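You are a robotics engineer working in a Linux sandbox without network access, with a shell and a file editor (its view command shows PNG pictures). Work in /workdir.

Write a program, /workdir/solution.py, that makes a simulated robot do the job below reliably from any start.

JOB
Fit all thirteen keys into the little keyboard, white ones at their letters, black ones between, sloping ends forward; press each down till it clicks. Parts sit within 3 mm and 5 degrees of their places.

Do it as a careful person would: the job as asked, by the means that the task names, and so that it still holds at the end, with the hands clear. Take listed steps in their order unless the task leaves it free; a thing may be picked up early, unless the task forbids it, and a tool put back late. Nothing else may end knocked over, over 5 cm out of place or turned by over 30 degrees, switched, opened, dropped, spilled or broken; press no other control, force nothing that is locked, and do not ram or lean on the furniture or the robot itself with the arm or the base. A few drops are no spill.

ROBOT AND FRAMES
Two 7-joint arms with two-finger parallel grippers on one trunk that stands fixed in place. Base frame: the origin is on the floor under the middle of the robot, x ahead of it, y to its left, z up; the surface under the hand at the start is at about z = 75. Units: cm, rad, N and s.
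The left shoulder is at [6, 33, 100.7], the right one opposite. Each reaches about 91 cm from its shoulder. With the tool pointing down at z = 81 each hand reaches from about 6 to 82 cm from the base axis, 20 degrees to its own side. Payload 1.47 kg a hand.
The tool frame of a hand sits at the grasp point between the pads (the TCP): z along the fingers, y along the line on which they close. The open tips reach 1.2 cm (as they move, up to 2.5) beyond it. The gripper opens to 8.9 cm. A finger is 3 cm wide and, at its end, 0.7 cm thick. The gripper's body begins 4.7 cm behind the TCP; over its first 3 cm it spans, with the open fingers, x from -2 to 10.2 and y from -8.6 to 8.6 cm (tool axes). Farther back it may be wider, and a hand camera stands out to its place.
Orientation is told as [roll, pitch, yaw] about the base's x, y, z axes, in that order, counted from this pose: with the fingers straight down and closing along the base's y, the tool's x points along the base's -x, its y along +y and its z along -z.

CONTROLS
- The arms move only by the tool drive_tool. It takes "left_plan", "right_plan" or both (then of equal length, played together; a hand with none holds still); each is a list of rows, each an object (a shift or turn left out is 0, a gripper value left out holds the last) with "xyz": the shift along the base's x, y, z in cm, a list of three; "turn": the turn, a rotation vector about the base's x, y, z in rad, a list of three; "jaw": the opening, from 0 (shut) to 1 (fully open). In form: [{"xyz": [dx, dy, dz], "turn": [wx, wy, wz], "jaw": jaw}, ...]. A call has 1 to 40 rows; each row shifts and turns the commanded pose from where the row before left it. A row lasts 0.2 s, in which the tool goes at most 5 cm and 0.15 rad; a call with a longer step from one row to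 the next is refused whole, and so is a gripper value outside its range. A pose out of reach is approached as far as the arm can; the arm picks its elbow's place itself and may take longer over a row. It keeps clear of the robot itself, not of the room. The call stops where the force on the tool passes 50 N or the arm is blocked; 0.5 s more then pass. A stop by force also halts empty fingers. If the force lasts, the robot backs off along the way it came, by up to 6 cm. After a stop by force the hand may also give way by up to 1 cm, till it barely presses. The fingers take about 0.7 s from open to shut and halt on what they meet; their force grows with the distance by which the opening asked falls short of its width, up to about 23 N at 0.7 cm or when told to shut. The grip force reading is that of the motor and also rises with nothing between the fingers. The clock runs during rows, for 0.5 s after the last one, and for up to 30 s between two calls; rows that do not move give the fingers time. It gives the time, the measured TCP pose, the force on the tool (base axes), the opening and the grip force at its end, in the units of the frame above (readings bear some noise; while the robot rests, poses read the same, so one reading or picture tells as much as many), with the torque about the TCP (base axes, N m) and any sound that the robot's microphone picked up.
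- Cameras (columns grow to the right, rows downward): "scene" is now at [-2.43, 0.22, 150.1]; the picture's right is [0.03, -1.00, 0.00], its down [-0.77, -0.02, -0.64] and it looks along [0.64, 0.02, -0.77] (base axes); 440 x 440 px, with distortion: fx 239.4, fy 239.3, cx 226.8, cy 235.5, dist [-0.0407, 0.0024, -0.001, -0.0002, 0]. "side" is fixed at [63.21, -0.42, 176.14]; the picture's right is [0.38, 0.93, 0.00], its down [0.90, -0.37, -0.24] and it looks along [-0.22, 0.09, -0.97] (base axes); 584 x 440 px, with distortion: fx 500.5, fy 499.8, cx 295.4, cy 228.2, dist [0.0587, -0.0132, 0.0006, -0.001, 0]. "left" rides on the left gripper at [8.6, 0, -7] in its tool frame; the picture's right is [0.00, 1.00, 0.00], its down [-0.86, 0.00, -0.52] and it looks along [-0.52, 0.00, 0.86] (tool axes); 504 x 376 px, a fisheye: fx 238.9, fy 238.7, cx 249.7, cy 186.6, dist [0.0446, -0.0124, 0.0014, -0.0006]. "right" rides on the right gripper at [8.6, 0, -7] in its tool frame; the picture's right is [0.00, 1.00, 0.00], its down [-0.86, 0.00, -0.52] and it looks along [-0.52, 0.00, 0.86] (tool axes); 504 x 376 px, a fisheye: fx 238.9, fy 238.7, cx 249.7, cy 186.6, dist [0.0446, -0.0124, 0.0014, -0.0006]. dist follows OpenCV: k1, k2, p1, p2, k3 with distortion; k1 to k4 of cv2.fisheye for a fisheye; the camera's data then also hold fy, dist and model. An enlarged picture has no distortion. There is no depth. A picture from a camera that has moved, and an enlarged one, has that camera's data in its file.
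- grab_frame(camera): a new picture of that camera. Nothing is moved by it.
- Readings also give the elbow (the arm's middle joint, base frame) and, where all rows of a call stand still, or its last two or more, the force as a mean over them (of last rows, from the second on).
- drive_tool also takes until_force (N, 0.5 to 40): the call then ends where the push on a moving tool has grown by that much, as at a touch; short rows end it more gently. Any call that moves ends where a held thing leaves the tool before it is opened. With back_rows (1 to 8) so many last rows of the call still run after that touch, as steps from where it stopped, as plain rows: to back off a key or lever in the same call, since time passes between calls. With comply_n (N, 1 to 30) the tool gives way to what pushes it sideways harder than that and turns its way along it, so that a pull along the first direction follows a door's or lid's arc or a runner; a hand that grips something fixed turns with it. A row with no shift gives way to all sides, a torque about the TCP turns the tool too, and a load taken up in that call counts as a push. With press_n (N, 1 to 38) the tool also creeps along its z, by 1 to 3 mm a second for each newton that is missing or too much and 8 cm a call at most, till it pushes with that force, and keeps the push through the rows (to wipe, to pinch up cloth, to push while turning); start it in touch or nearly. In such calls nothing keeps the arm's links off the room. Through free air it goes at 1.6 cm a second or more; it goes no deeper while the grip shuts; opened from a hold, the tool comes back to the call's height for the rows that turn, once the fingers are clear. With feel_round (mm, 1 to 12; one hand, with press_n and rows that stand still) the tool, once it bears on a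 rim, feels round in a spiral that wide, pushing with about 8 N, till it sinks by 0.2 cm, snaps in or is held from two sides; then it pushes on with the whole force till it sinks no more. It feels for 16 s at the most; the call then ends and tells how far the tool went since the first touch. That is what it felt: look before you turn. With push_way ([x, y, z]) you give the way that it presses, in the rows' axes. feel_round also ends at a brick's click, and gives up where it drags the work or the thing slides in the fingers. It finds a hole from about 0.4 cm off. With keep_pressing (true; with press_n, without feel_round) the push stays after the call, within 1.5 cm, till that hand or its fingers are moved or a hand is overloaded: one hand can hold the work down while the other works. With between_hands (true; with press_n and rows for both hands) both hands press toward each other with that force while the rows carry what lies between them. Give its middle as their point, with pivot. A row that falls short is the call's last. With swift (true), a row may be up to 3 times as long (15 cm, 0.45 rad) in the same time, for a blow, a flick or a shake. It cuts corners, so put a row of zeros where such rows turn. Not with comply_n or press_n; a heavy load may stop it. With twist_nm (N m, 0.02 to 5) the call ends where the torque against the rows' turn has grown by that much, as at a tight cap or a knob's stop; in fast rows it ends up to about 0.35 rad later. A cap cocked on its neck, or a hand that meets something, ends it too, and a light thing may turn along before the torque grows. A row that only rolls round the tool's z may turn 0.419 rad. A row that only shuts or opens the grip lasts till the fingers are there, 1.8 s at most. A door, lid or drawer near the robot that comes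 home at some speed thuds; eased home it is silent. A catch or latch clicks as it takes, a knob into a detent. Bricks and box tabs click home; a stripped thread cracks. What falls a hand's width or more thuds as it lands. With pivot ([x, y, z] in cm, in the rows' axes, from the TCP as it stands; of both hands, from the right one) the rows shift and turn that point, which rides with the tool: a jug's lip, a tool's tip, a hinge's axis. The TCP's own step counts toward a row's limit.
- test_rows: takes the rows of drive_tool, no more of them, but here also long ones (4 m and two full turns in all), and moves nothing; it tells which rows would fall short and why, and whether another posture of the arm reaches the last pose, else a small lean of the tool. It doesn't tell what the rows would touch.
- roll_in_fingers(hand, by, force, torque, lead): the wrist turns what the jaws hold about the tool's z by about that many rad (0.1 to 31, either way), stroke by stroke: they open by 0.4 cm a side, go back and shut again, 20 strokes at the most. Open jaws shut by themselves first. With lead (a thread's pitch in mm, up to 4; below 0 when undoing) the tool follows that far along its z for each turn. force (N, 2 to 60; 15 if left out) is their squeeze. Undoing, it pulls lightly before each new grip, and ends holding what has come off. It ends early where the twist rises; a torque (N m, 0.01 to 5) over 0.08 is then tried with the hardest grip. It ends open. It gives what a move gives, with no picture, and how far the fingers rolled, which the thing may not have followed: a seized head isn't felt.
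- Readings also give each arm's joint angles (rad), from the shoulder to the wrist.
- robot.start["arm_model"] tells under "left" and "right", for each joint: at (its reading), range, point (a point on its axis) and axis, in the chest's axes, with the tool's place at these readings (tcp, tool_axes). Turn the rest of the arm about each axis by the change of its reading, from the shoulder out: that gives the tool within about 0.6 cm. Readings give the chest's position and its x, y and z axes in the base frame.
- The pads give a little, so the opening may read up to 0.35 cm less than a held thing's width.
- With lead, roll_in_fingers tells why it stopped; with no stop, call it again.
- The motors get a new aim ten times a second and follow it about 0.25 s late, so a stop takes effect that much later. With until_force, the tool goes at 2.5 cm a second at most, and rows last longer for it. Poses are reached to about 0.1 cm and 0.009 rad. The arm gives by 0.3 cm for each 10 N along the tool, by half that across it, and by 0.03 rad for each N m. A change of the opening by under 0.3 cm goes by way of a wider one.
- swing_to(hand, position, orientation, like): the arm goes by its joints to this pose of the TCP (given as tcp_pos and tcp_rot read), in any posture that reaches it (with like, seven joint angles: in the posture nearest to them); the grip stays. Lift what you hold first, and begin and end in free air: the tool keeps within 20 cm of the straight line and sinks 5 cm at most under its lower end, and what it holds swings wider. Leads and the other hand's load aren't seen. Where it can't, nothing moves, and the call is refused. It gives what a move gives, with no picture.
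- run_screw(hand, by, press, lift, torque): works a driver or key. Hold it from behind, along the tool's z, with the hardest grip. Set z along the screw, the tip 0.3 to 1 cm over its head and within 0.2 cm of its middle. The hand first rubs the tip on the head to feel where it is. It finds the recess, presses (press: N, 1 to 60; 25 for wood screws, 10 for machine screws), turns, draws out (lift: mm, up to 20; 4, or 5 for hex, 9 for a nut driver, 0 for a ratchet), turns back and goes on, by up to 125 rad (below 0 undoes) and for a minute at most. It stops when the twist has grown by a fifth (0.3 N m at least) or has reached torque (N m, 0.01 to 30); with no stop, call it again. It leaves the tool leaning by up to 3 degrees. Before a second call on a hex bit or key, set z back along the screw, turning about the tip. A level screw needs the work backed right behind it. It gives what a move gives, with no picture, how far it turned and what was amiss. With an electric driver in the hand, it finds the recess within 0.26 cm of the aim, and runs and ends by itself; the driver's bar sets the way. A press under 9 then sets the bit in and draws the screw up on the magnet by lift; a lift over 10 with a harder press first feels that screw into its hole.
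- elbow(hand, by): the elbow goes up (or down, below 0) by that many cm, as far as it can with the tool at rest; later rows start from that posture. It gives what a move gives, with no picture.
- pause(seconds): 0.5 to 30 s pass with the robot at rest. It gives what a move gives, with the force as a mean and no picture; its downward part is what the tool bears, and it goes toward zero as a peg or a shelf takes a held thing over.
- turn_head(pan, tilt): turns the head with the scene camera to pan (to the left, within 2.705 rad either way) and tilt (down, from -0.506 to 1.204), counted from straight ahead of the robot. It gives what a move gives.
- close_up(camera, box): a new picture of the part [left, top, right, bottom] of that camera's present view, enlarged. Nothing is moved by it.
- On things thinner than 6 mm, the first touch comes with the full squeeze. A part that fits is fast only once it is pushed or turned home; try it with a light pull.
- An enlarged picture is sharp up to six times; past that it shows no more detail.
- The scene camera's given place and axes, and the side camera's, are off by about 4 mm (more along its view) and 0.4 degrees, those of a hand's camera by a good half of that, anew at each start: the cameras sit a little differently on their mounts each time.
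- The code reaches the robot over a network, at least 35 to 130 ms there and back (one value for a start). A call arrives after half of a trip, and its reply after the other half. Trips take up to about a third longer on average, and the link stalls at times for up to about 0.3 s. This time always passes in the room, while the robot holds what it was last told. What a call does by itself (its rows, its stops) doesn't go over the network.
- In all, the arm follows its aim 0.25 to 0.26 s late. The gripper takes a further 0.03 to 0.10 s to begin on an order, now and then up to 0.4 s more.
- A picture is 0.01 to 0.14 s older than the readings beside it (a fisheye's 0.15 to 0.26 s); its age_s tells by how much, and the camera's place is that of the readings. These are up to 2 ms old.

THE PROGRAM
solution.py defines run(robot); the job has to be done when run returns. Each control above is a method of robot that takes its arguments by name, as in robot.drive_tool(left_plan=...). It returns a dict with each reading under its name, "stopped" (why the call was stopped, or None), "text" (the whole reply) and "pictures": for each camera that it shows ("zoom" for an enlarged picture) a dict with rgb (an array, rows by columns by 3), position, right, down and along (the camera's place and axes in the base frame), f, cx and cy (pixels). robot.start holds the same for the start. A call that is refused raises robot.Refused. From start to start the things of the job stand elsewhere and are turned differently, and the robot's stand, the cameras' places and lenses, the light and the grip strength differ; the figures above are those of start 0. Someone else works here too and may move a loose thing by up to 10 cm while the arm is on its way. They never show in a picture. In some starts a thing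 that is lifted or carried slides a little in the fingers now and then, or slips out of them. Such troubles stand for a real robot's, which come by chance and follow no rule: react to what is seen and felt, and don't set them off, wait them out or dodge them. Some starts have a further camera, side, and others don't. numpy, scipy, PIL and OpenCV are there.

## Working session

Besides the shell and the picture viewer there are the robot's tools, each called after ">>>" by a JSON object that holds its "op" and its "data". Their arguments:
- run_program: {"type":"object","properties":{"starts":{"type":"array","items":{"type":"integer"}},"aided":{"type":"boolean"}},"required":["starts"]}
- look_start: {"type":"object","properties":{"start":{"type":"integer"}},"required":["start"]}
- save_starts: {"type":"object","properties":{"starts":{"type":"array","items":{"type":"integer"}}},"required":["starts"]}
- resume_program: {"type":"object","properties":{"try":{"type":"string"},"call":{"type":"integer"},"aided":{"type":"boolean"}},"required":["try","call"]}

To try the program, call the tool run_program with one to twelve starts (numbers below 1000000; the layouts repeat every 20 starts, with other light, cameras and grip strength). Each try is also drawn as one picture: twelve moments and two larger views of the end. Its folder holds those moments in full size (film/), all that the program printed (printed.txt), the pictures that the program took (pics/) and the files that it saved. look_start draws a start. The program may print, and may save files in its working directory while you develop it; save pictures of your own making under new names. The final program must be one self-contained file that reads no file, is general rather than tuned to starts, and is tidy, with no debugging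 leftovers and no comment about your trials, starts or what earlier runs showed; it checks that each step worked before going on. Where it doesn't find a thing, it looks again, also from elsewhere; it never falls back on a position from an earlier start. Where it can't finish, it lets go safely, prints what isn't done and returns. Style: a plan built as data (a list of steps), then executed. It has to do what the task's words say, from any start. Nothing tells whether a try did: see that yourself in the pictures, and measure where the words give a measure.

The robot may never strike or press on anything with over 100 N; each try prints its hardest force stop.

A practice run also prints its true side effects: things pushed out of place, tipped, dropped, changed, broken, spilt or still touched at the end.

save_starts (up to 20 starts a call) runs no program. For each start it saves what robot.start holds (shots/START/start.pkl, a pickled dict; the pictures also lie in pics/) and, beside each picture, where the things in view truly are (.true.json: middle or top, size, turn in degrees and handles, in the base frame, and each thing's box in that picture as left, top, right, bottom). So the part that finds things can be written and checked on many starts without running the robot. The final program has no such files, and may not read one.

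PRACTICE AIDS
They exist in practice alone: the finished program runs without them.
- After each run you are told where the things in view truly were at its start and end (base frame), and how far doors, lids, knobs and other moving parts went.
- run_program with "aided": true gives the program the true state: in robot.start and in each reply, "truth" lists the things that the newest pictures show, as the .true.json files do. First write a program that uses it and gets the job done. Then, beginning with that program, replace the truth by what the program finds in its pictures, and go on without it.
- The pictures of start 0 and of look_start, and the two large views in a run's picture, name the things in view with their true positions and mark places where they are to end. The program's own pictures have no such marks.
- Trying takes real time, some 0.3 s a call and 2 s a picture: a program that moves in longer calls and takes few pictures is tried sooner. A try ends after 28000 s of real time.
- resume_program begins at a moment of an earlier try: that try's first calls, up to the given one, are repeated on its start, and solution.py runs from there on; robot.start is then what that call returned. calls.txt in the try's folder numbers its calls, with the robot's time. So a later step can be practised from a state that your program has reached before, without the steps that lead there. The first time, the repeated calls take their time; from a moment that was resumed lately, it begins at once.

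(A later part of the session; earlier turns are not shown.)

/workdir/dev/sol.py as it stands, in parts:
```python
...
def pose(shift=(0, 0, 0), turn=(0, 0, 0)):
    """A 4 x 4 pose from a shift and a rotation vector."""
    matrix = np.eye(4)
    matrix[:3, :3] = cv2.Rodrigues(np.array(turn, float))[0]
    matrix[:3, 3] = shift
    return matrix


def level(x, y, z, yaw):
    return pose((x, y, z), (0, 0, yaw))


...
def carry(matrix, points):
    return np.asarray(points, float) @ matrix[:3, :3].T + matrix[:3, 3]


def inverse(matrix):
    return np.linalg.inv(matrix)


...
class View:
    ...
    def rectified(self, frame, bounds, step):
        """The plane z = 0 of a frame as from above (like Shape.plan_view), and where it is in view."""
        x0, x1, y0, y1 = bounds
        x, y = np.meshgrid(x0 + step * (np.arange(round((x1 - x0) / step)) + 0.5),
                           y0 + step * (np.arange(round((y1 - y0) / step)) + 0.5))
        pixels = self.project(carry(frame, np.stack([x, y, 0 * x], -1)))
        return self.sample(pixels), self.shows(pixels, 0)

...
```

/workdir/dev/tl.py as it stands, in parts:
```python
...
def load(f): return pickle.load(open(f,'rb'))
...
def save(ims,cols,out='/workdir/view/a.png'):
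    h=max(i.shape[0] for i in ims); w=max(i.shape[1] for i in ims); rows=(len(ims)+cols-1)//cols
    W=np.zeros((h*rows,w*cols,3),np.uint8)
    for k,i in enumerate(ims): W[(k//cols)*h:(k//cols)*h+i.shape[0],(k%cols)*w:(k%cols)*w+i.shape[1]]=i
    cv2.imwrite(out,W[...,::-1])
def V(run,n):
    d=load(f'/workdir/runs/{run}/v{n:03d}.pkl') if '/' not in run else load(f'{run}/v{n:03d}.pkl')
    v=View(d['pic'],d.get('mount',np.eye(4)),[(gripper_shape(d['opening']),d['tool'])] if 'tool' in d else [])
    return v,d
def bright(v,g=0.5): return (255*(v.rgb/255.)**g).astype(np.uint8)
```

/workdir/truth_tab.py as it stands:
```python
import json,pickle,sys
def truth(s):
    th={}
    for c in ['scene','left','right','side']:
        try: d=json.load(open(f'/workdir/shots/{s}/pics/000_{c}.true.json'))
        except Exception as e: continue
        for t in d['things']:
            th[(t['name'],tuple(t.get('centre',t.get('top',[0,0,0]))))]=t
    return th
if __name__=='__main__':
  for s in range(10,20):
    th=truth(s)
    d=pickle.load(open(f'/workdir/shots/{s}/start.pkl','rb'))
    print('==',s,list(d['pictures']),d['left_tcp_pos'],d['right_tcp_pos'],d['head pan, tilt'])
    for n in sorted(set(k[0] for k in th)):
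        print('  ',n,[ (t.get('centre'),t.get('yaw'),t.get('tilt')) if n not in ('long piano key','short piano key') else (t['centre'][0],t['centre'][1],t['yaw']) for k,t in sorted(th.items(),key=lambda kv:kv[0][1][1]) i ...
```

>>> {"op": "run_program", "data": {"starts": [40,46], "aided": true}}

```text
start 40: the program ran to its end; ended at 215 s after 112 calls; force stops 0; side effects: none; picture: runs/010_start40/film.png
truly, at the start (base frame, cm): little keyboard middle [49.8, 3.0, 77.8], turned -90.0 degrees; long piano key middle [43.6, -24.0, 76.7], turned -86.0 degrees; long piano key middle [43.6, 24.5, 76.7], turned -93.0 degrees; long piano key middle [43.6, -13.0, 76.7], turned -88.0 degrees; long piano key middle [45.2, 35.7, 76.7], turned 96.0 degrees; long piano key middle [43.6, -29.5, 76.7], turned -92.0 degrees; long piano key middle [43.6, 19.0, 76.7], turned -92.0 degrees; long piano key middle [43.6, 30.0, 76.7], turned -89.0 degrees; long piano key middle [43.6, -18.5, 76.7], turned -93.0 degrees; short piano key middle [58.5, 30.0, 77.2], turned -85.0 degrees; short piano key middle [58.5, -14.5, 77.2], turned -94.0 degrees; short piano key middle [58.5, 20.5, 77.2], turned -96.0 degrees; short piano key middle [58.5, -19.5, 77.2], turned -87.0 degrees; short piano key middle [58.5, -24.5, 77.2], turned -92.0 degrees; work board middle [49.3, 3.0, 75.4], turned -90.0 degrees; headphone lead middle [76.5, 11.6, 76.0]
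truly, at the end (base frame, cm): little keyboard middle [49.8, 3.0, 77.8], turned -90.0 degrees; long piano key middle [43.6, -24.0, 76.7], turned -86.0 degrees; long piano key middle [43.6, 24.5, 76.7], turned -93.0 degrees; long piano key middle [43.3, -11.5, 76.7], turned -90.0 degrees; long piano key middle [45.2, 35.7, 76.7], turned 96.0 degrees; long piano key middle [43.6, -29.5, 76.7], turned -92.0 degrees; long piano key middle [43.6, 19.0, 76.7], turned -92.0 degrees; long piano key middle [43.6, 30.0, 76.7], turned -89.0 degrees; long piano key middle [43.6, -18.5, 76.7], turned -93.0 degrees; short piano key middle [58.5, 30.0, 77.2], turned -85.0 degrees; short piano key middle [58.5, -14.5, 77.2], turned -94.0 degrees; short piano key middle [58.5, 20.5, 77.2], turned -96.0 degrees; short piano key middle [58.5, -19.5, 77.2], turned -87.0 degrees; short piano key middle [58.5, -24.5, 77.2], turned -92.0 degrees; top c key middle [66.5, 61.6, 81.0], turned to -0.0 degrees (shut 0.0, open 3.0); highest b key middle [65.7, 63.7, 81.0], turned to -0.0 degrees (shut 0.0, open 3.0)
truly, parts that move: top c key turns from 0 (shut) to 3 (open) degrees: -0 at the start, -0 to -0 on the way, -0 at the end; highest b key turns from 0 (shut) to 3 (open) degrees: -0 at the start, -0 to -0 on the way, -0 at the end
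Traceback (most recent call last):
  File "solution.py", line 1282, in run
    take(job, giver, note, end_grip(note, face_up(placed), rear)); hand_over(job, giver, taker, face, rear)
                                                                   ~~~~~~~~~^^^^^^^^^^^^^^^^^^^^^^^^^^^^^^^
  File "solution.py", line 1241, in hand_over
    ok = job.travel(giver, key @ inverse(giver.hold)); _log('giver', ok, giver.joints)
  File "solution.py", line 752, in travel
    self.rise(hand)
    ~~~~~~~~~^^^^^^
  File "solution.py", line 745, in rise
    hand.move(lifted(hand.aim, self.floor + CARRY_Z - lowest), 1.5)
    ~~~~~~~~~^^^^^^^^^^^^^^^^^^^^^^^^^^^^^^^^^^^^^^^^^^^^^^^^^^^^^^
  File "solution.py", line 659, in move
    raise Trouble('the key slipped out of the fingers')
<run_path>.Trouble: the key slipped out of the fingers

start 46: the program ran to its end; ended at 181 s after 90 calls; force stops 0; side effects: none; picture: runs/010_start46/film.png
truly, at the start (base frame, cm): little keyboard middle [54.8, -2.0, 77.8], turned -90.0 degrees; long piano key middle [48.6, -29.0, 76.7], turned -86.0 degrees; long piano key middle [48.6, 19.5, 76.7], turned -93.0 degrees; long piano key middle [48.6, -18.0, 76.7], turned -88.0 degrees; long piano key middle [48.6, 30.5, 76.7], turned -87.0 degrees; long piano key middle [48.6, -34.5, 76.7], turned -92.0 degrees; long piano key middle [48.6, 14.0, 76.7], turned -92.0 degrees; long piano key middle [48.6, 25.0, 76.7], turned -89.0 degrees; long piano key middle [48.6, -23.5, 76.7], turned -93.0 degrees; short piano key middle [63.5, 25.0, 77.2], turned -85.0 degrees; short piano key middle [63.5, -19.5, 77.2], turned -94.0 degrees; short piano key middle [63.5, 15.5, 77.2], turned -96.0 degrees; short piano key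 middle [63.5, -24.5, 77.2], turned -87.0 degrees; short piano key middle [63.5, -29.5, 77.2], turned -92.0 degrees; work board middle [54.3, -2.0, 75.4], turned -90.0 degrees
truly, at the end (base frame, cm): little keyboard middle [54.8, -2.0, 77.8], turned -90.0 degrees; long piano key middle [48.6, -29.0, 76.7], turned -86.0 degrees; long piano key middle [48.6, 19.5, 76.7], turned -93.0 degrees; long piano key middle [48.6, -18.0, 76.7], turned -88.0 degrees; long piano key middle [48.6, 30.5, 76.7], turned -87.0 degrees; long piano key middle [48.6, -34.5, 76.7], turned -92.0 degrees; long piano key middle [51.7, 12.6, 76.8], turned -13.0 degrees; long piano key middle [48.6, 25.0, 76.7], turned -89.0 degrees; long piano key middle [48.6, -23.5, 76.7], turned -93.0 degrees; short piano key middle [63.5, 25.0, 77.2], turned -85.0 degrees; short piano key middle [63.5, -19.5, 77.2], turned -94.0 degrees; short piano key middle [63.5, 15.5, 77.2], turned -96.0 degrees; short piano key middle [63.5, -24.5, 77.2], turned -87.0 degrees; short piano key middle [63.5, -29.5, 77.2], turned -92.0 degrees; highest b key middle [70.7, 58.7, 81.0], turned to -0.0 degrees (shut 0.0, open 3.0); top c key middle [71.5, 56.6, 81.0], turned to -0.0 degrees (shut 0.0, open 3.0)
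truly, parts that move: highest b key turns from 0 (shut) to 3 (open) degrees: -0 at the start, -0 to -0 on the way, -0 at the end; top c key turns from 0 (shut) to 3 (open) degrees: -0 at the start, -0 to -0 on the way, -0 at the end
Traceback (most recent call last):
  File "solution.py", line 1282, in run
    take(job, giver, note, end_grip(note, face_up(placed), rear)); hand_over(job, giver, taker, face, rear)
                                                                   ~~~~~~~~~^^^^^^^^^^^^^^^^^^^^^^^^^^^^^^^
  File "solution.py", line 1254, in hand_over
    job.travel(taker, lifted(target, CARRY_Z)); taker.look()
    ~~~~~~~~~~^^^^^^^^^^^^^^^^^^^^^^^^^^^^^^^^
  File "solution.py", line 753, in travel
    return hand.move(target, 3.0 if hand.note else 4.8, opening, hand.spin_to(target))
           ~~~~~~~~~^^^^^^^^^^^^^^^^^^^^^^^^^^^^^^^^^^^^^^^^^^^^^^^^^^^^^^^^^^^^^^^^^^
  File "solution.py", line 659, in move
    raise Trouble('the key slipped out of the fingers')
<run_path>.Trouble: the key slipped out of the fingers
```

```bash
cd /workdir && for r in 010_start40 010_start46; do echo $r; sed -n '/RTOOL/,$p' runs/$r/log.txt | grep -v ' fit \| read ' | sed 's/ T \[[^]]*\]//; s/, / /g' | cut -c1-190; done
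```

```text
010_start40
[ 38  76.1] RTOOL [[-0.0017963222361843908 0.9999963937946439 -0.001996402797802725 48.05] [0.9999963866093502 0.0017923222479712907 -0.0020035840891530214 -7.99] [-0.001999998666666934 -0.0
[ 39  79.7]   l move<park<run 15 [32.94 44.9 97.86] [0.0 -0.004 1.016] F [0.5 0.4 0.4] w 0.0 q7 -2.604 el 127
[ 40  82.7]   r move<park<run 12 [33.02 -44.77 98.16] [0.002 0.002 -1.021] F [0.3 -0.3 -0.7] w 2.48 q7 -2.218 el 126
[ 41  85.4]   r move<travel<inspect 11 [44.86 -13.46 84.14] [0.004 0.0 0.026] F [0.2 0.0 -0.5] w 3.48 q7 -2.735 el 130
[ 42  85.4]   pic 14 [180 14 309 280] look<inspect<run
[ 43  86.8]   r move<travel<take 3 [38.51 -13.25 84.41] [0.004 -0.002 0.026] F [0.0 -0.1 0.7] w 3.89 q7 -2.595 el 130
[ 44  88.2]   r move<take<run 4 [38.63 -13.12 82.33] [-0.005 0.0 0.026] F [0.2 -0.2 0.4] w 3.89 q7 -2.599 el 130
[ 45  90.5]   r move<take<run 9 [38.76 -13.19 79.09] [-0.005 0.0 0.026] F [-0.2 -0.4 -0.3] w 3.89 q7 -2.635 el 130
[ 46  91.9]   r set_fingers<take<run 2 [38.75 -13.19 79.09] [-0.005 -0.002 0.026] F [-0.3 -0.3 0.7] w 2.27 q7 -2.635 el 130
[ 46  91.9] TAKE 2.25 2.27
[ 46  91.9] HANDOVER E right near left [ 43.26 -11.62  75.86]
[ 47  94.2]   r move<rise<travel 7 [38.91 -13.19 84.85] [-0.005 0.0 0.026] F [0.7 -0.8 -0.6] w 2.23 q7 -2.59 el 130
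[ 48 100.4]   r move<travel<hand_over 28 [48.36 -10.75 87.66] [-0.782 0.005 -2.639] F [0.2 0.3 -0.4] w 2.23 q7 -0.827 el 127
[ 48 100.4] giver True [ 0.52  0.36 -0.39  1.99  0.89  1.32 -0.83]
[ 49 103.7]   l move<hand_over<run 14 [33.81 -4.95 96.34] [-0.782 0.005 0.503] F [0.2 -0.6 -0.1] w 3.4 q7 -2.896 el 129
[ 49 103.7] taker True [ 0.26 -0.37  0.77  2.58  1.47  0.23 -2.9 ]
[ 50 103.7]   pic 15  look<hand_over<run
[ 51 106.2]   l move<hand_over<run 8 [36.94 -10.56 89.91] [-0.785 -0.003 0.501] F [-0.4 -0.1 -0.1] w 3.4 q7 -3.047 el 120
[ 52 108.5]   l move<hand_over<run 9 [37.87 -12.29 87.84] [-0.785 -0.003 0.501] F [0.1 0.3 -0.3] w 3.4 q7 -3.004 el 116
[ 52 108.5] taker in True [-0.76 -1.02  1.64  2.33  2.06  0.82 -3.  ]
[ 53 108.5]   pic 16  look<hand_over<run
[ 54 108.5]   pic 17  look<hand_over<run
[ 55 110.0]   l set_fingers<hand_over<run 2 [37.86 -12.27 87.84] [-0.785 -0.003 0.499] F [0.0 -0.3 0.1] w 1.8 q7 -3.005 el 116
[ 55 110.0] closed 1.8 1.8 [ 0.  -0.3  0.1]
[ 56 111.2]   r set_fingers<hand_over<run 2 [48.39 -10.65 87.63] [-0.782 0.005 -2.637] F [-0.3 0.0 0.2] w 3.88 q7 -0.827 el 126
[ 57 113.7]   r move<hand_over<run 10 [52.43 -18.09 96.19] [-0.782 0.005 -2.637] F [0.5 0.5 0.3] w 3.88 q7 -0.784 el 127
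[ 58 118.5]   r move<park<hand_over 21 [33.07 -45.01 97.93] [-0.002 0.002 -1.021] F [0.2 0.2 1.0] w 3.88 q7 -2.103 el 124
[ 59 121.7]   l move<travel<hand_over 13 [38.06 -11.61 84.59] [-0.001 -0.096 0.0] F [-0.2 -0.3 -0.2] w 1.8 q7 -2.85 el 113
[ 60 121.7]   pic 18  look<hand_over<run
[ 61 124.3]   l move<hand_over<run 6 [38.09 -11.59 80.33] [0.0 -0.103 0.0] F [0.8 -0.5 -0.6] w 1.8 q7 -2.866 el 111
[ 62 126.5]   l move<hand_over<run 11 [38.05 -11.54 79.02] [0.0 -0.103 0.0] F [-0.8 -0.7 -0.6] w 1.8 q7 -2.871 el 111 stopped in row 8 (left hand): the force on the tool changed by as much a
[ 62 126.5] set down 0.16126419819318016
[ 63 127.7]   l set_fingers<hand_over<run 2 [38.05 -11.54 79.02] [0.0 -0.103 0.0] F [0.1 0.4 0.1] w 2.97 q7 -2.873 el 111
[ 64 129.6]   l move<rise<travel 7 [38.03 -11.56 84.85] [0.0 -0.103 0.0] F [0.1 0.6 0.2] w 2.97 q7 -2.841 el 113
[ 65 130.6]   l move<travel<hand_over 2 [41.83 -11.67 84.14] [0.0 -0.103 0.0] F [0.0 0.6 0.2] w 3.99 q7 -2.871 el 112
[ 66 130.6]   pic 19 [184 48 317 306] look<hand_over<run
[ 67 132.0]   l move<travel<hand_over 7 [46.09 -16.45 86.9] [0.386 -0.019 -0.009] F [-0.3 -0.4 0.1] w 0.0 q7 -2.452 el 106 left hand out of reach approached as far as the arm can: row 4 (row
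[ 68 132.0]   pic 20 [200 0 319 255] look<hand_over<run
[ 69 134.7]   l move<travel<hand_over 10 [47.44 -5.58 87.95] [-0.502 0.0 0.005] F [0.5 0.6 0.9] w 0.0 q7 -3.068 el 127
[ 70 134.7]   pic 21 [191 0 309 233] look<hand_over<run
[ 71 138.3]   l move<park<travel 15 [33.05 45.24 97.94] [-0.003 0.005 1.021] F [-1.1 0.4 -0.1] w 0.0 q7 -2.026 el 123
[ 72 141.4]   r move<travel<overview 12 [51.21 -7.52 99.7] [0.002 0.138 -0.002] F [-0.1 -0.4 0.2] w 0.0 q7 -2.766 el 128
[ 73 141.4]   pic 22  look<overview<hand_over
[ 74 141.4]   pic 23 [175 0 253 171] look<hand_over<run
[ 75 143.7]   r move<travel<take 8 [37.9 -11.81 84.33] [-0.002 -0.103 -0.004] F [-0.8 -0.5 -0.3] w 3.42 q7 -2.372 el 130
[ 76 145.1]   r move<take<run 4 [38.16 -11.55 81.89] [-0.002 -0.103 -0.004] F [0.1 -0.3 0.0] w 3.42 q7 -2.395 el 130
[ 77 147.4]   r move<take<run 9 [38.06 -11.6 78.87] [-0.002 -0.101 0.005] F [-0.3 0.4 -0.3] w 3.42 q7 -2.44 el 130
[ 78 148.8]   r set_fingers<take<run 2 [38.05 -11.6 78.87] [-0.002 -0.101 0.005] F [0.7 -0.8 -0.1] w 1.81 q7 -2.44 el 130
[ 78 148.8] TAKE 1.8 1.81
[ 78 148.8] HANDOVER E right near right [ 43.26 -11.62  75.86]
[ 79 151.1]   r move<rise<travel 7 [38.12 -11.67 84.6] [-0.002 -0.101 0.005] F [0.2 0.8 -0.1] w 1.81 q7 -2.372 el 130
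[ 80 154.2]   r move<travel<hand_over 13 [37.92 -10.77 87.71] [0.784 0.003 -0.497] F [-0.2 0.0 -0.3] w 1.81 q7 -2.723 el 126
[ 80 154.2] giver True [ 1.55 -0.64 -1.1   2.98  0.41 -0.19 -2.72]
[ 81 159.0]   l move<hand_over<run 21 [52.41 -5.19 96.04] [0.789 -0.004 2.639] F [0.0 -0.1 0.3] w 3.88 q7 -0.492 el 123
[ 81 159.0] taker True [-2.31 -0.55  2.59  1.54  1.06  1.46 -0.49]
[ 82 159.0]   pic 24  look<hand_over<run
[ 83 161.2]   l move<hand_over<run 8 [49.42 -10.68 89.84] [0.789 -0.004 2.639] F [-0.4 -0.9 0.0] w 3.88 q7 -0.536 el 122
[ 84 163.6]   l move<hand_over<run 9 [48.51 -12.44 87.68] [0.784 0.004 2.641] F [0.6 0.7 0.7] w 3.88 q7 -0.553 el 121
[ 84 163.6] taker in True [-2.15 -0.66  2.6   1.62  1.21  1.28 -0.55]
[ 85 163.6]   pic 25  look<hand_over<run
[ 86 163.6]   pic 26  look<hand_over<run
[ 87 164.9]   l set_fingers<hand_over<run 2 [48.54 -12.4 87.64] [0.782 0.005 2.641] F [1.3 1.1 0.6] w 2.24 q7 -0.555 el 121
[ 87 164.9] closed 2.24 2.25 [1.3 1.1 0.6]
[ 88 166.1]   r set_fingers<hand_over<run 2 [37.91 -10.81 87.75] [0.786 0.0 -0.501] F [-0.2 0.1 0.3] w 3.39 q7 -2.719 el 126
[ 89 168.6]   r move<hand_over<run 10 [33.97 -18.35 96.15] [0.786 0.0 -0.501] F [-0.9 0.1 -0.4] w 3.39 q7 -2.571 el 119
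[ 90 171.8]   r move<park<hand_over 13 [32.9 -45.07 97.72] [0.003 -0.001 -1.021] F [0.3 -0.2 -0.2] w 3.39 q7 -2.32 el 127
[ 91 174.9]   l move<travel<hand_over 13 [48.26 -11.52 84.92] [-0.002 0.002 -3.14] F [0.4 1.7 0.3] w 2.24 q7 0.436 el 118
[ 92 174.9]   pic 27  look<hand_over<run
[ 93 177.6]   l move<hand_over<run 6 [48.42 -11.54 80.72] [-0.002 0.002 -3.14] F [-0.3 0.3 -1.1] w 2.24 q7 0.419 el 117
[ 94 180.1]   l move<hand_over<run 11 [48.22 -11.54 79.26] [-0.002 0.002 -3.14] F [0.1 0.9 0.3] w 2.24 q7 0.41 el 117 stopped in row 10 (left hand): the force on the tool changed by as much 
[ 94 180.1] set down 0.10000000000000853
[ 95 181.3]   l set_fingers<hand_over<run 2 [48.22 -11.54 79.26] [-0.002 0.002 -3.14] F [-0.5 0.2 -0.3] w 3.49 q7 0.41 el 117
[ 96 183.2]   l move<rise<travel 7 [48.25 -11.65 84.78] [-0.002 0.002 -3.14] F [0.1 -0.3 0.4] w 3.49 q7 0.438 el 118
[ 97 184.4]   l move<travel<hand_over 3 [41.9 -12.06 84.34] [0.002 0.0 -3.14] F [0.0 -0.1 0.7] w 3.96 q7 0.503 el 121
[ 98 184.4]   pic 28 [169 11 312 289] look<hand_over<run
[ 99 186.4]   l move<travel<hand_over 7 [38.93 -5.45 87.75] [0.499 0.0 3.14] F [0.1 0.1 0.0] w 0.02 q7 0.016 el 129
[100 186.4]   pic 29 [191 0 316 226] look<hand_over<run
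[101 189.4]   l move<travel<hand_over 11 [38.99 -17.62 87.85] [-0.498 -0.003 3.14] F [-0.2 0.4 -0.9] w 0.02 q7 0.895 el 106
[102 189.4]   pic 30 [185 0 310 230] look<hand_over<run
[103 194.7]   l move<park<travel 22 [33.24 44.72 97.66] [0.0 0.004 1.015] F [0.1 0.2 -0.4] w 0.02 q7 -2.491 el 127
[104 197.6]   r move<travel<overview 12 [51.34 -7.78 99.9] [0.003 0.14 0.0] F [-0.3 0.0 -0.5] w 0.0 q7 -2.688 el 128
[105 197.6]   pic 31  look<overview<hand_over
[106 197.6]   pic 32 [174 0 256 170] look<hand_over<run
[107 203.7]   r move<travel<take 27 [48.2 -11.45 84.15] [0.002 0.0 -3.14] F [0.3 0.4 0.1] w 3.86 q7 0.431 el 128
[108 205.1]   r move<take<run 4 [48.2 -11.54 82.03] [0.002 -0.002 -3.14] F [0.3 0.5 -0.5] w 3.86 q7 0.419 el 128
[109 206.9]   r move<take<run 9 [48.29 -11.48 80.74] [0.0 0.0 -3.14] F [1.0 -0.1 0.8] w 3.86 q7 0.389 el 128 stopped in row 6 (right hand): the force on the tool changed by as much as was as
[110 208.3]   r set_fingers<take<run 2 [48.28 -11.48 80.74] [0.0 0.0 -3.14] F [-1.1 0.0 0.6] w 0.0 q7 0.391 el 128
[110 208.3] TAKE 2.25 0.0
[110 208.3] HANDOVER E right near left [ 43.26 -11.62  75.86]
[111 210.4]   r move<rise<travel 6 [48.27 -11.51 84.79] [0.0 0.0 -3.14] F [-0.1 -0.5 0.0] w 0.0 q7 0.419 el 129
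[112 214.8]   r move<park<withdraw 19 [33.24 -45.13 97.79] [0.004 0.002 -1.025] F [0.2 -0.7 0.1] w 0.0 q7 -2.007 el 123
010_start46
[ 36  74.5] RTOOL [[-0.0037963100834320826 0.9999907787899162 -0.002007576869701835 48.09] [0.9999907939751665 0.003800310049274631 0.0019923876243391667 -8.03] [0.0019999986666669333 -0.001
[ 37  78.3]   l move<park<run 15 [33.1 44.95 97.89] [-0.005 0.0 1.016] F [0.0 -0.2 -1.2] w 0.03 q7 -2.505 el 128
[ 38  81.3]   r move<park<run 12 [32.96 -44.98 97.78] [0.005 0.0 -1.016] F [0.6 0.1 0.1] w 2.46 q7 -2.382 el 127
[ 39  84.2]   l move<travel<inspect 11 [49.88 13.6 84.23] [0.003 0.002 -0.021] F [-0.8 0.0 0.1] w 3.4 q7 -2.683 el 128
[ 40  84.2]   pic 14 [193 22 317 278] look<inspect<run
[ 41  85.7]   l move<travel<take 3 [43.47 14.08 84.3] [0.002 0.0 -0.021] F [0.0 -1.2 -0.4] w 3.9 q7 -2.681 el 130
[ 42  87.1]   l move<take<run 4 [43.55 14.19 82.23] [0.002 0.002 -0.019] F [-0.1 1.2 -0.2] w 3.9 q7 -2.663 el 129
[ 43  89.6]   l move<take<run 9 [43.58 14.3 79.09] [-0.005 0.002 -0.021] F [-0.2 -0.4 1.0] w 3.9 q7 -2.646 el 129
[ 44  90.8]   l set_fingers<take<run 2 [43.59 14.29 79.1] [-0.005 0.002 -0.021] F [0.3 -0.6 0.0] w 2.27 q7 -2.648 el 129
[ 44  90.8] TAKE 2.25 2.27
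[ 44  90.8] HANDOVER A left near left [48.42 12.38 75.87]
[ 45  93.2]   l move<rise<travel 7 [43.63 14.23 84.98] [-0.005 0.002 -0.021] F [-0.8 0.1 -1.2] w 2.27 q7 -2.704 el 130
[ 46  96.6]   l move<travel<hand_over 13 [42.99 11.61 87.57] [-0.787 -0.001 0.502] F [-0.4 -0.3 -0.7] w 2.27 q7 -3.051 el 126
[ 46  96.6] giver True [ 1.72 -0.62 -1.27  2.81  0.7  -0.13 -3.05]
[ 47 101.4]   r move<hand_over<run 21 [57.75 6.03 96.04] [-0.787 -0.003 -2.639] F [0.0 0.9 0.0] w 3.39 q7 -0.271 el 120
[ 47 101.4] taker True [ 0.23  0.7   0.25  1.26  0.64  1.33 -0.27]
[ 48 101.4]   pic 15  look<hand_over<run
[ 49 103.8]   r move<hand_over<run 8 [54.75 11.48 89.67] [-0.787 -0.005 -2.637] F [0.2 -0.5 0.1] w 3.39 q7 -0.297 el 119
[ 50 106.3]   r move<hand_over<run 9 [53.61 13.33 87.48] [-0.783 -0.002 -2.644] F [-0.7 0.3 -0.1] w 3.39 q7 -0.304 el 118
[ 50 106.3] taker in True [ 0.35  0.77  0.29  1.4   0.68  1.07 -0.3 ]
[ 51 106.3]   pic 16  look<hand_over<run
[ 52 106.3]   pic 17  look<hand_over<run
[ 53 108.0]   r set_fingers<hand_over<run 2 [53.61 13.37 87.51] [-0.786 -0.001 -2.644] F [-1.6 1.9 2.4] w 1.8 q7 -0.304 el 118
[ 53 108.0] closed 1.8 1.8 [-1.6  1.9  2.4]
[ 54 109.3]   l set_fingers<hand_over<run 2 [43.06 11.6 87.58] [-0.787 0.002 0.499] F [0.7 0.1 0.5] w 3.88 q7 -3.051 el 125
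[ 55 111.9]   l move<hand_over<run 10 [39.02 18.97 96.02] [-0.784 0.0 0.503] F [-0.9 0.3 -0.1] w 3.88 q7 -2.677 el 123
[ 56 115.2]   l move<park<hand_over 13 [33.06 44.88 97.92] [-0.002 -0.001 1.021] F [0.3 0.2 -0.9] w 3.88 q7 -2.292 el 127
[ 57 118.4]   r move<travel<hand_over 13 [53.61 12.35 84.4] [0.002 -0.066 -3.138] F [-0.1 -0.7 0.1] w 1.8 q7 0.675 el 117
[ 58 118.4]   pic 18  look<hand_over<run
[ 59 121.1]   r move<hand_over<run 6 [53.67 12.35 80.23] [0.0 -0.073 3.14] F [-0.1 -0.2 1.1] w 1.8 q7 0.672 el 115
[ 60 123.5]   r move<hand_over<run 11 [53.71 12.28 78.85] [0.0 -0.072 3.14] F [0.6 0.3 0.1] w 1.8 q7 0.67 el 115 stopped in row 9 (right hand): the force on the tool changed by as much as wa
[ 60 123.5] set down 0.09884285891988043
[ 61 124.8]   r set_fingers<hand_over<run 2 [53.71 12.28 78.85] [0.0 -0.072 3.14] F [-0.4 0.3 -0.2] w 3.0 q7 0.668 el 115
[ 62 126.8]   r move<rise<travel 7 [53.67 12.32 84.84] [0.0 -0.072 3.14] F [0.1 -0.4 -1.5] w 3.0 q7 0.682 el 117
[ 63 128.0]   r move<travel<hand_over 2 [49.81 12.39 84.17] [0.0 -0.072 3.14] F [0.3 0.1 1.0] w 4.0 q7 0.717 el 119
[ 64 128.0]   pic 19 [186 54 313 308] look<hand_over<run
[ 65 129.7]   r move<travel<hand_over 7 [45.93 16.83 86.88] [0.354 -0.023 3.134] F [-0.9 -0.9 0.5] w 0.0 q7 0.918 el 107 right hand out of reach approached as far as the arm can: row 4 (row 
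[ 66 129.7]   pic 20 [202 0 319 258] look<hand_over<run
[ 67 132.5]   r move<travel<hand_over 10 [44.35 6.25 88.04] [-0.492 0.0 3.14] F [-0.3 0.6 -0.1] w 0.0 q7 0.138 el 128
[ 68 132.5]   pic 21 [190 0 305 234] look<hand_over<run
[ 69 137.6]   r move<park<travel 22 [32.93 -44.96 97.81] [0.0 -0.002 -1.016] F [0.1 -0.3 -0.4] w 0.0 q7 -2.136 el 125
[ 70 140.7]   l move<travel<overview 12 [56.42 16.41 99.8] [0.0 0.139 0.002] F [-0.3 0.6 0.7] w 0.01 q7 -2.89 el 127
[ 71 140.7]   pic 22  look<overview<hand_over
[ 72 140.7]   pic 23 [179 1 255 171] look<hand_over<run
[ 73 146.9]   l move<travel<take 27 [53.66 12.29 84.24] [-0.002 -0.073 -3.139] F [0.0 1.4 -0.3] w 3.4 q7 0.229 el 126
[ 74 148.3]   l move<take<run 4 [53.59 12.31 81.7] [-0.002 -0.073 -3.139] F [0.4 0.2 0.5] w 3.4 q7 0.195 el 125
[ 75 150.8]   l move<take<run 9 [53.6 12.31 78.77] [-0.002 -0.073 -3.139] F [-0.7 0.1 -0.9] w 3.4 q7 0.171 el 124
[ 76 152.0]   l set_fingers<take<run 2 [53.6 12.31 78.77] [-0.002 -0.073 -3.139] F [-0.2 0.3 -0.6] w 1.82 q7 0.171 el 124
[ 76 152.0] TAKE 1.8 1.82
[ 76 152.0] HANDOVER A left near right [48.42 12.38 75.87]
[ 77 154.4]   l move<rise<travel 7 [53.59 12.27 84.42] [-0.002 -0.073 -3.139] F [-0.4 0.2 -0.2] w 1.82 q7 0.223 el 126
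[ 78 157.6]   l move<travel<hand_over 13 [53.56 11.37 87.52] [0.792 0.0 2.639] F [0.1 1.0 0.1] w 1.82 q7 -0.785 el 124
[ 78 157.6] giver True [ 0.35  0.5  -0.26  1.76  0.85  1.39 -0.79]
[ 79 161.1]   r move<hand_over<run 14 [39.1 5.77 96.06] [0.78 -0.002 -0.498] F [0.3 -0.2 0.2] w 3.86 q7 -2.166 el 130
[ 79 161.1] taker True [ 1.79 -0.25 -0.9   2.6   0.34 -0.07 -2.17]
[ 80 161.1]   pic 24  look<hand_over<run
[ 81 163.4]   r move<hand_over<run 8 [42.21 11.46 89.72] [0.787 0.003 -0.497] F [0.0 -0.3 0.2] w 3.86 q7 -2.81 el 127
[ 82 165.3]   r move<hand_over<run 9 [42.81 12.39 88.34] [0.796 0.007 -0.496] F [-0.7 -0.7 -0.6] w 3.86 q7 -3.04 el 124 right hand out of reach approached as far as the arm can: row 6 (row 6
[ 82 165.3] taker in False [ 3.06 -0.6  -1.93  2.24  1.09 -0.41 -3.04]
[ 83 165.3]   pic 25  look<hand_over<run
[ 84 165.3]   pic 26  look<hand_over<run
[ 85 167.2]   r set_fingers<hand_over<run 2 [42.79 12.39 88.34] [0.796 0.007 -0.496] F [-0.1 0.0 -0.1] w 0.0 q7 -3.04 el 124
[ 85 167.2] closed 0.0 2.25 [-0.1  0.  -0.1]
[ 86 168.4]   l set_fingers<hand_over<run 2 [53.57 11.37 87.5] [0.79 0.0 2.641] F [-0.2 0.5 -0.2] w 3.4 q7 -0.785 el 124
[ 87 170.8]   l move<hand_over<run 9 [57.69 18.78 95.88] [0.79 0.0 2.641] F [0.0 -0.8 0.7] w 3.4 q7 -0.735 el 124
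[ 88 175.6]   l move<park<hand_over 21 [32.9 45.08 97.96] [0.002 0.002 1.016] F [0.6 0.5 -0.2] w 3.4 q7 -2.19 el 125
[ 89 176.7]   r move<travel<hand_over 13 [42.79 12.2 88.23] [0.787 0.003 -0.487] F [0.5 0.2 0.5] w 0.0 q7 -3.053 el 124 right hand out of reach approached as far as the arm can: row 2 (row 2
[ 90 180.5]   r move<park<withdraw 16 [33.0 -44.9 97.84] [-0.002 0.005 -1.019] F [0.3 0.2 0.3] w 0.0 q7 -2.789 el 127
```

View /workdir/runs/010_start46/film.png

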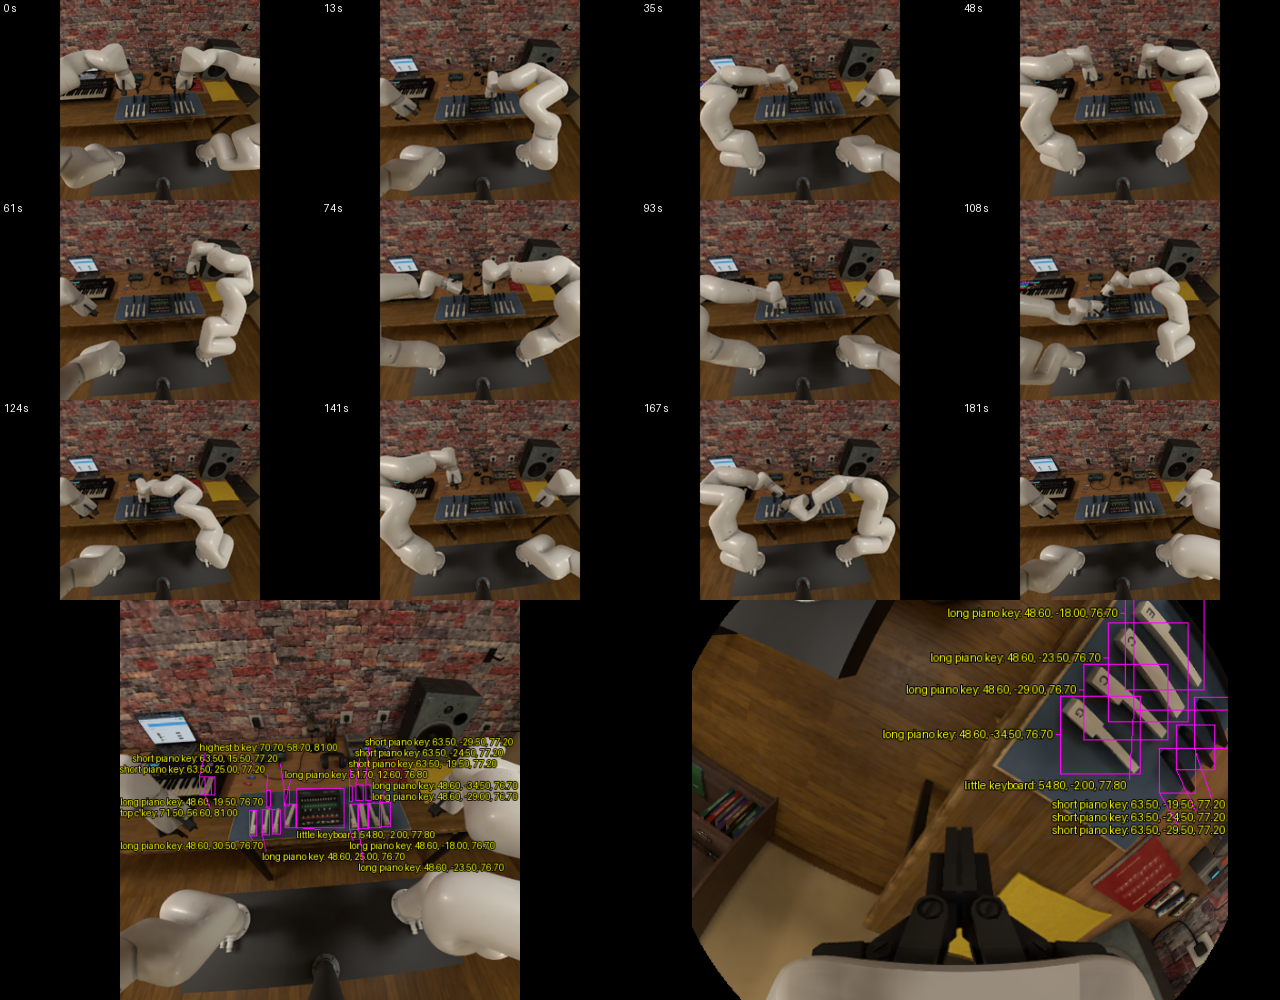

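```bash
cd /workdir/dev && cat > t12.py <<'E'
from tl import *
import re
ims=[]
v,d=V('010_start40',13); print(d['where'])
l=[x for x in open('/workdir/runs/010_start40/log.txt') if 'RTOOL' in x][0]; T=np.array(eval(l[l.index('[['):l.rindex(']]')+2])); op=float(l.split()[-1])
fr=T@pose((-1.5,0,0))@pose(turn=(0,np.pi/2,0))@level(0,0,0,np.pi/2)
p,_=v.rectified(fr,(-6.3,6.3,-8,4.6),0.025); p=(255*(p/255)**0.5).astype(np.uint8)
print(op, carry(inverse(T)@fr,[(1,0,0),(0,1,0)]))
for k in range(-8,5): cv2.line(p,(0,int((k+8)*40)),(503,int((k+8)*40)),(0,255,0) if k else (255,0,0),1)
for k in range(-6,7): cv2.line(p,(int((k+6.3)*40),0),(int((k+6.3)*40),503),(0,255,0) if k else (255,0,0),1)
ims.append(p)
for run,n in [('010_start40',19),('010_start40',20),('010_start40',21),('010_start40',28),('010_start40',29)]:
    v,d=V(run,n); ims.append(bright(v,0.8))
save(ims,3)
E
python3 t12.py
```

```text
look<run
2.48 [[-1.5  1.  -0. ]
 [-1.5  0.   1. ]]
```

View /workdir/view/a.png

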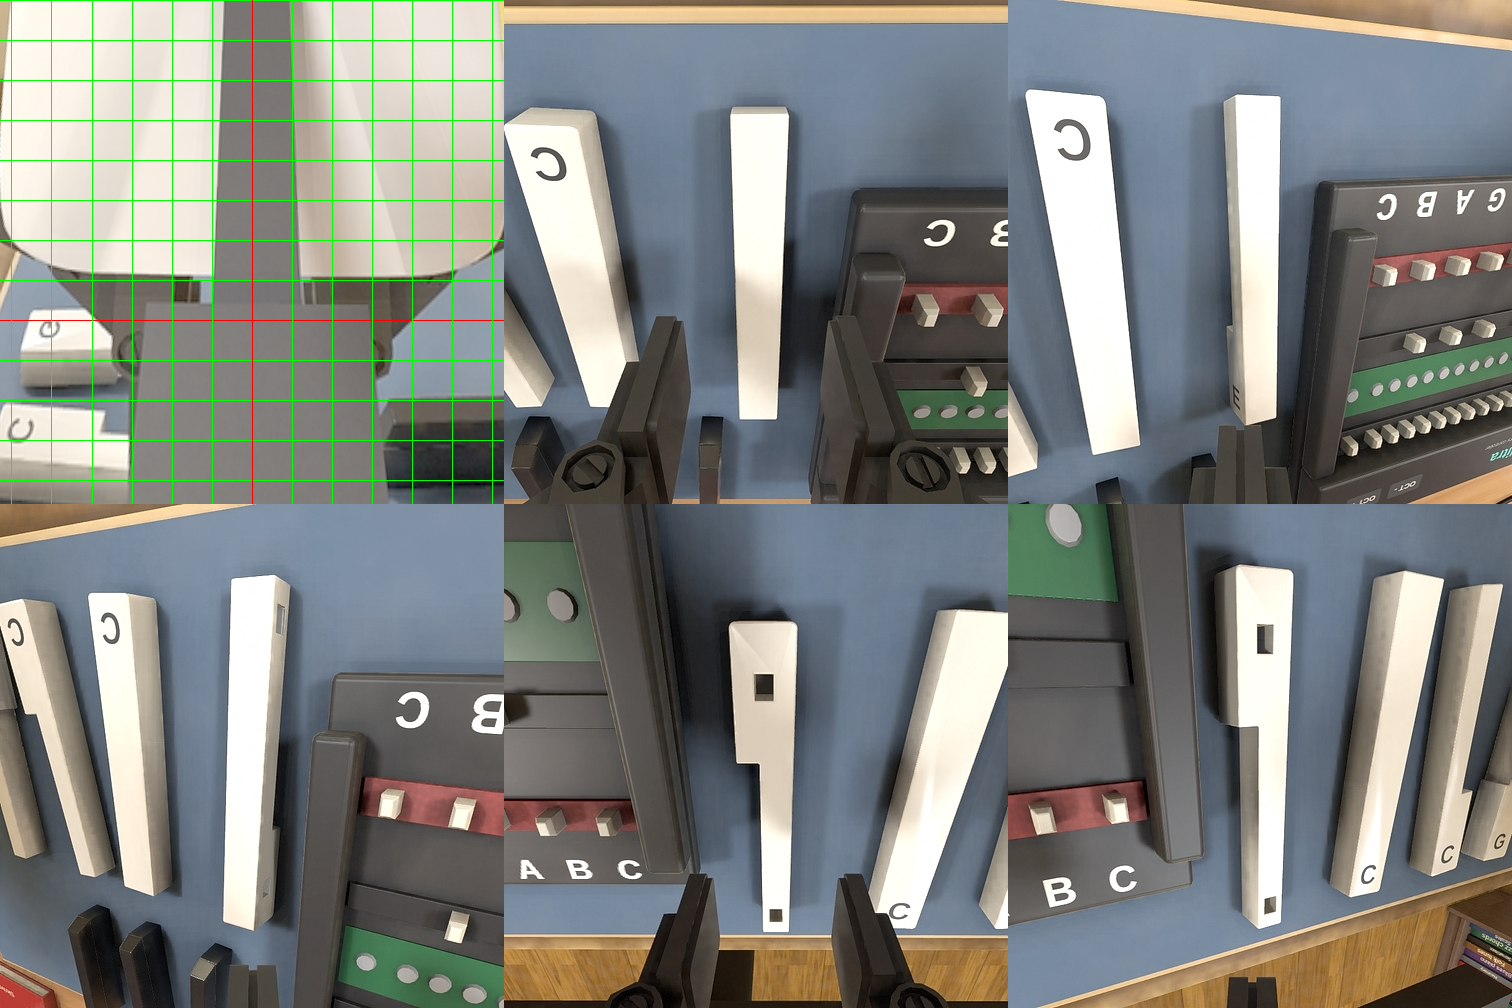

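```bash
cd /workdir/dev && cat > ds.py <<'E'
from tl import *
import os
out=[]
for run in sorted(os.listdir('/workdir/runs')):
    for f in sorted(glob.glob(f'/workdir/runs/{run}/v*.pkl')):
        d=load(f); t=d.get('truth'); t=t['things'] if isinstance(t,dict) else t
        out.append((run,int(f[-7:-4]),d['where'],d.get('note'),'zoom' if d['pic']['rgb'].shape[0]==504 else 'wide',[x for x in (t or []) if 'piano' in x['name'] and 'centre' in x]))
pickle.dump(out,open('/workdir/dev/index.pkl','wb'))
import collections; print(collections.Counter((o[2],o[4],bool(o[5])) for o in out))
print([o for o in out if o[5] and 'inspect' in o[2]][0][5][:2])
E
python3 ds.py
```

```text
Traceback (most recent call last):
  File "/workdir/dev/ds.py", line 6, in <module>
    d=load(f); t=d.get('truth'); t=t['things'] if isinstance(t,dict) else t
                 ^^^^^
AttributeError: 'tuple' object has no attribute 'get'
```

```bash
cd /workdir/dev && sed -i "s/d=load(f); t=d.get/d=load(f)\n        if not isinstance(d,dict): continue\n        t=d.get/" ds.py && python3 ds.py; du -sh ../runs; df -h /workdir | tail -1
```

```text
Counter({('look<inspect<fit', 'zoom', True): 180, ('look<measure_both<insert', 'wide', True): 171, ('look<measure_both<insert', 'zoom', True): 171, ('look<overview<survey', 'wide', True): 146, ('look<overview<locate_keyboard', 'wide', True): 98, ('look<inspect<fit', 'zoom', False): 92, ('look<keyboard_view<calibrate', 'zoom', True): 84, ('look<measure_both<insert', 'wide', False): 63, ('look<measure_both<insert', 'zoom', False): 63, ('look<overview<survey', 'wide', False): 47, ('look<keyboard_view<confirm_keyboard', 'zoom', True): 45, ('look<keyboard_view<calibrate', 'zoom', False): 30, ('run<run', 'wide', True): 24, ('look<keyboard_view<confirm_keyboard', 'zoom',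 False): 16, ('look<hand_over<run', 'wide', True): 15, ('look<hand_over<run', 'zoom', True): 12, ('look<overview<locate_keyboard', 'wide', False): 11, ('look<overview<hand_over', 'wide', True): 3, ('look<run', 'zoom', True): 2, ('look<inspect<run', 'zoom', True): 2})
[{'name': 'long piano key', 'centre': [48.6, -34.0, 76.7], 'size': [2.2, 14.0, 1.8], 'yaw': -86.0, 'tilt': 0, 'foot_top_z': [75.8, 77.6]}, {'name': 'long piano key', 'centre': [48.6, 14.5, 76.7], 'size': [2.2, 14.0, 1.8], 'yaw': -93.0, 'tilt': 0, 'foot_top_z': [75.8, 77.6]}]
1.4G	../runs
/dev/vda        252G  2.8G   79G   4% /
```

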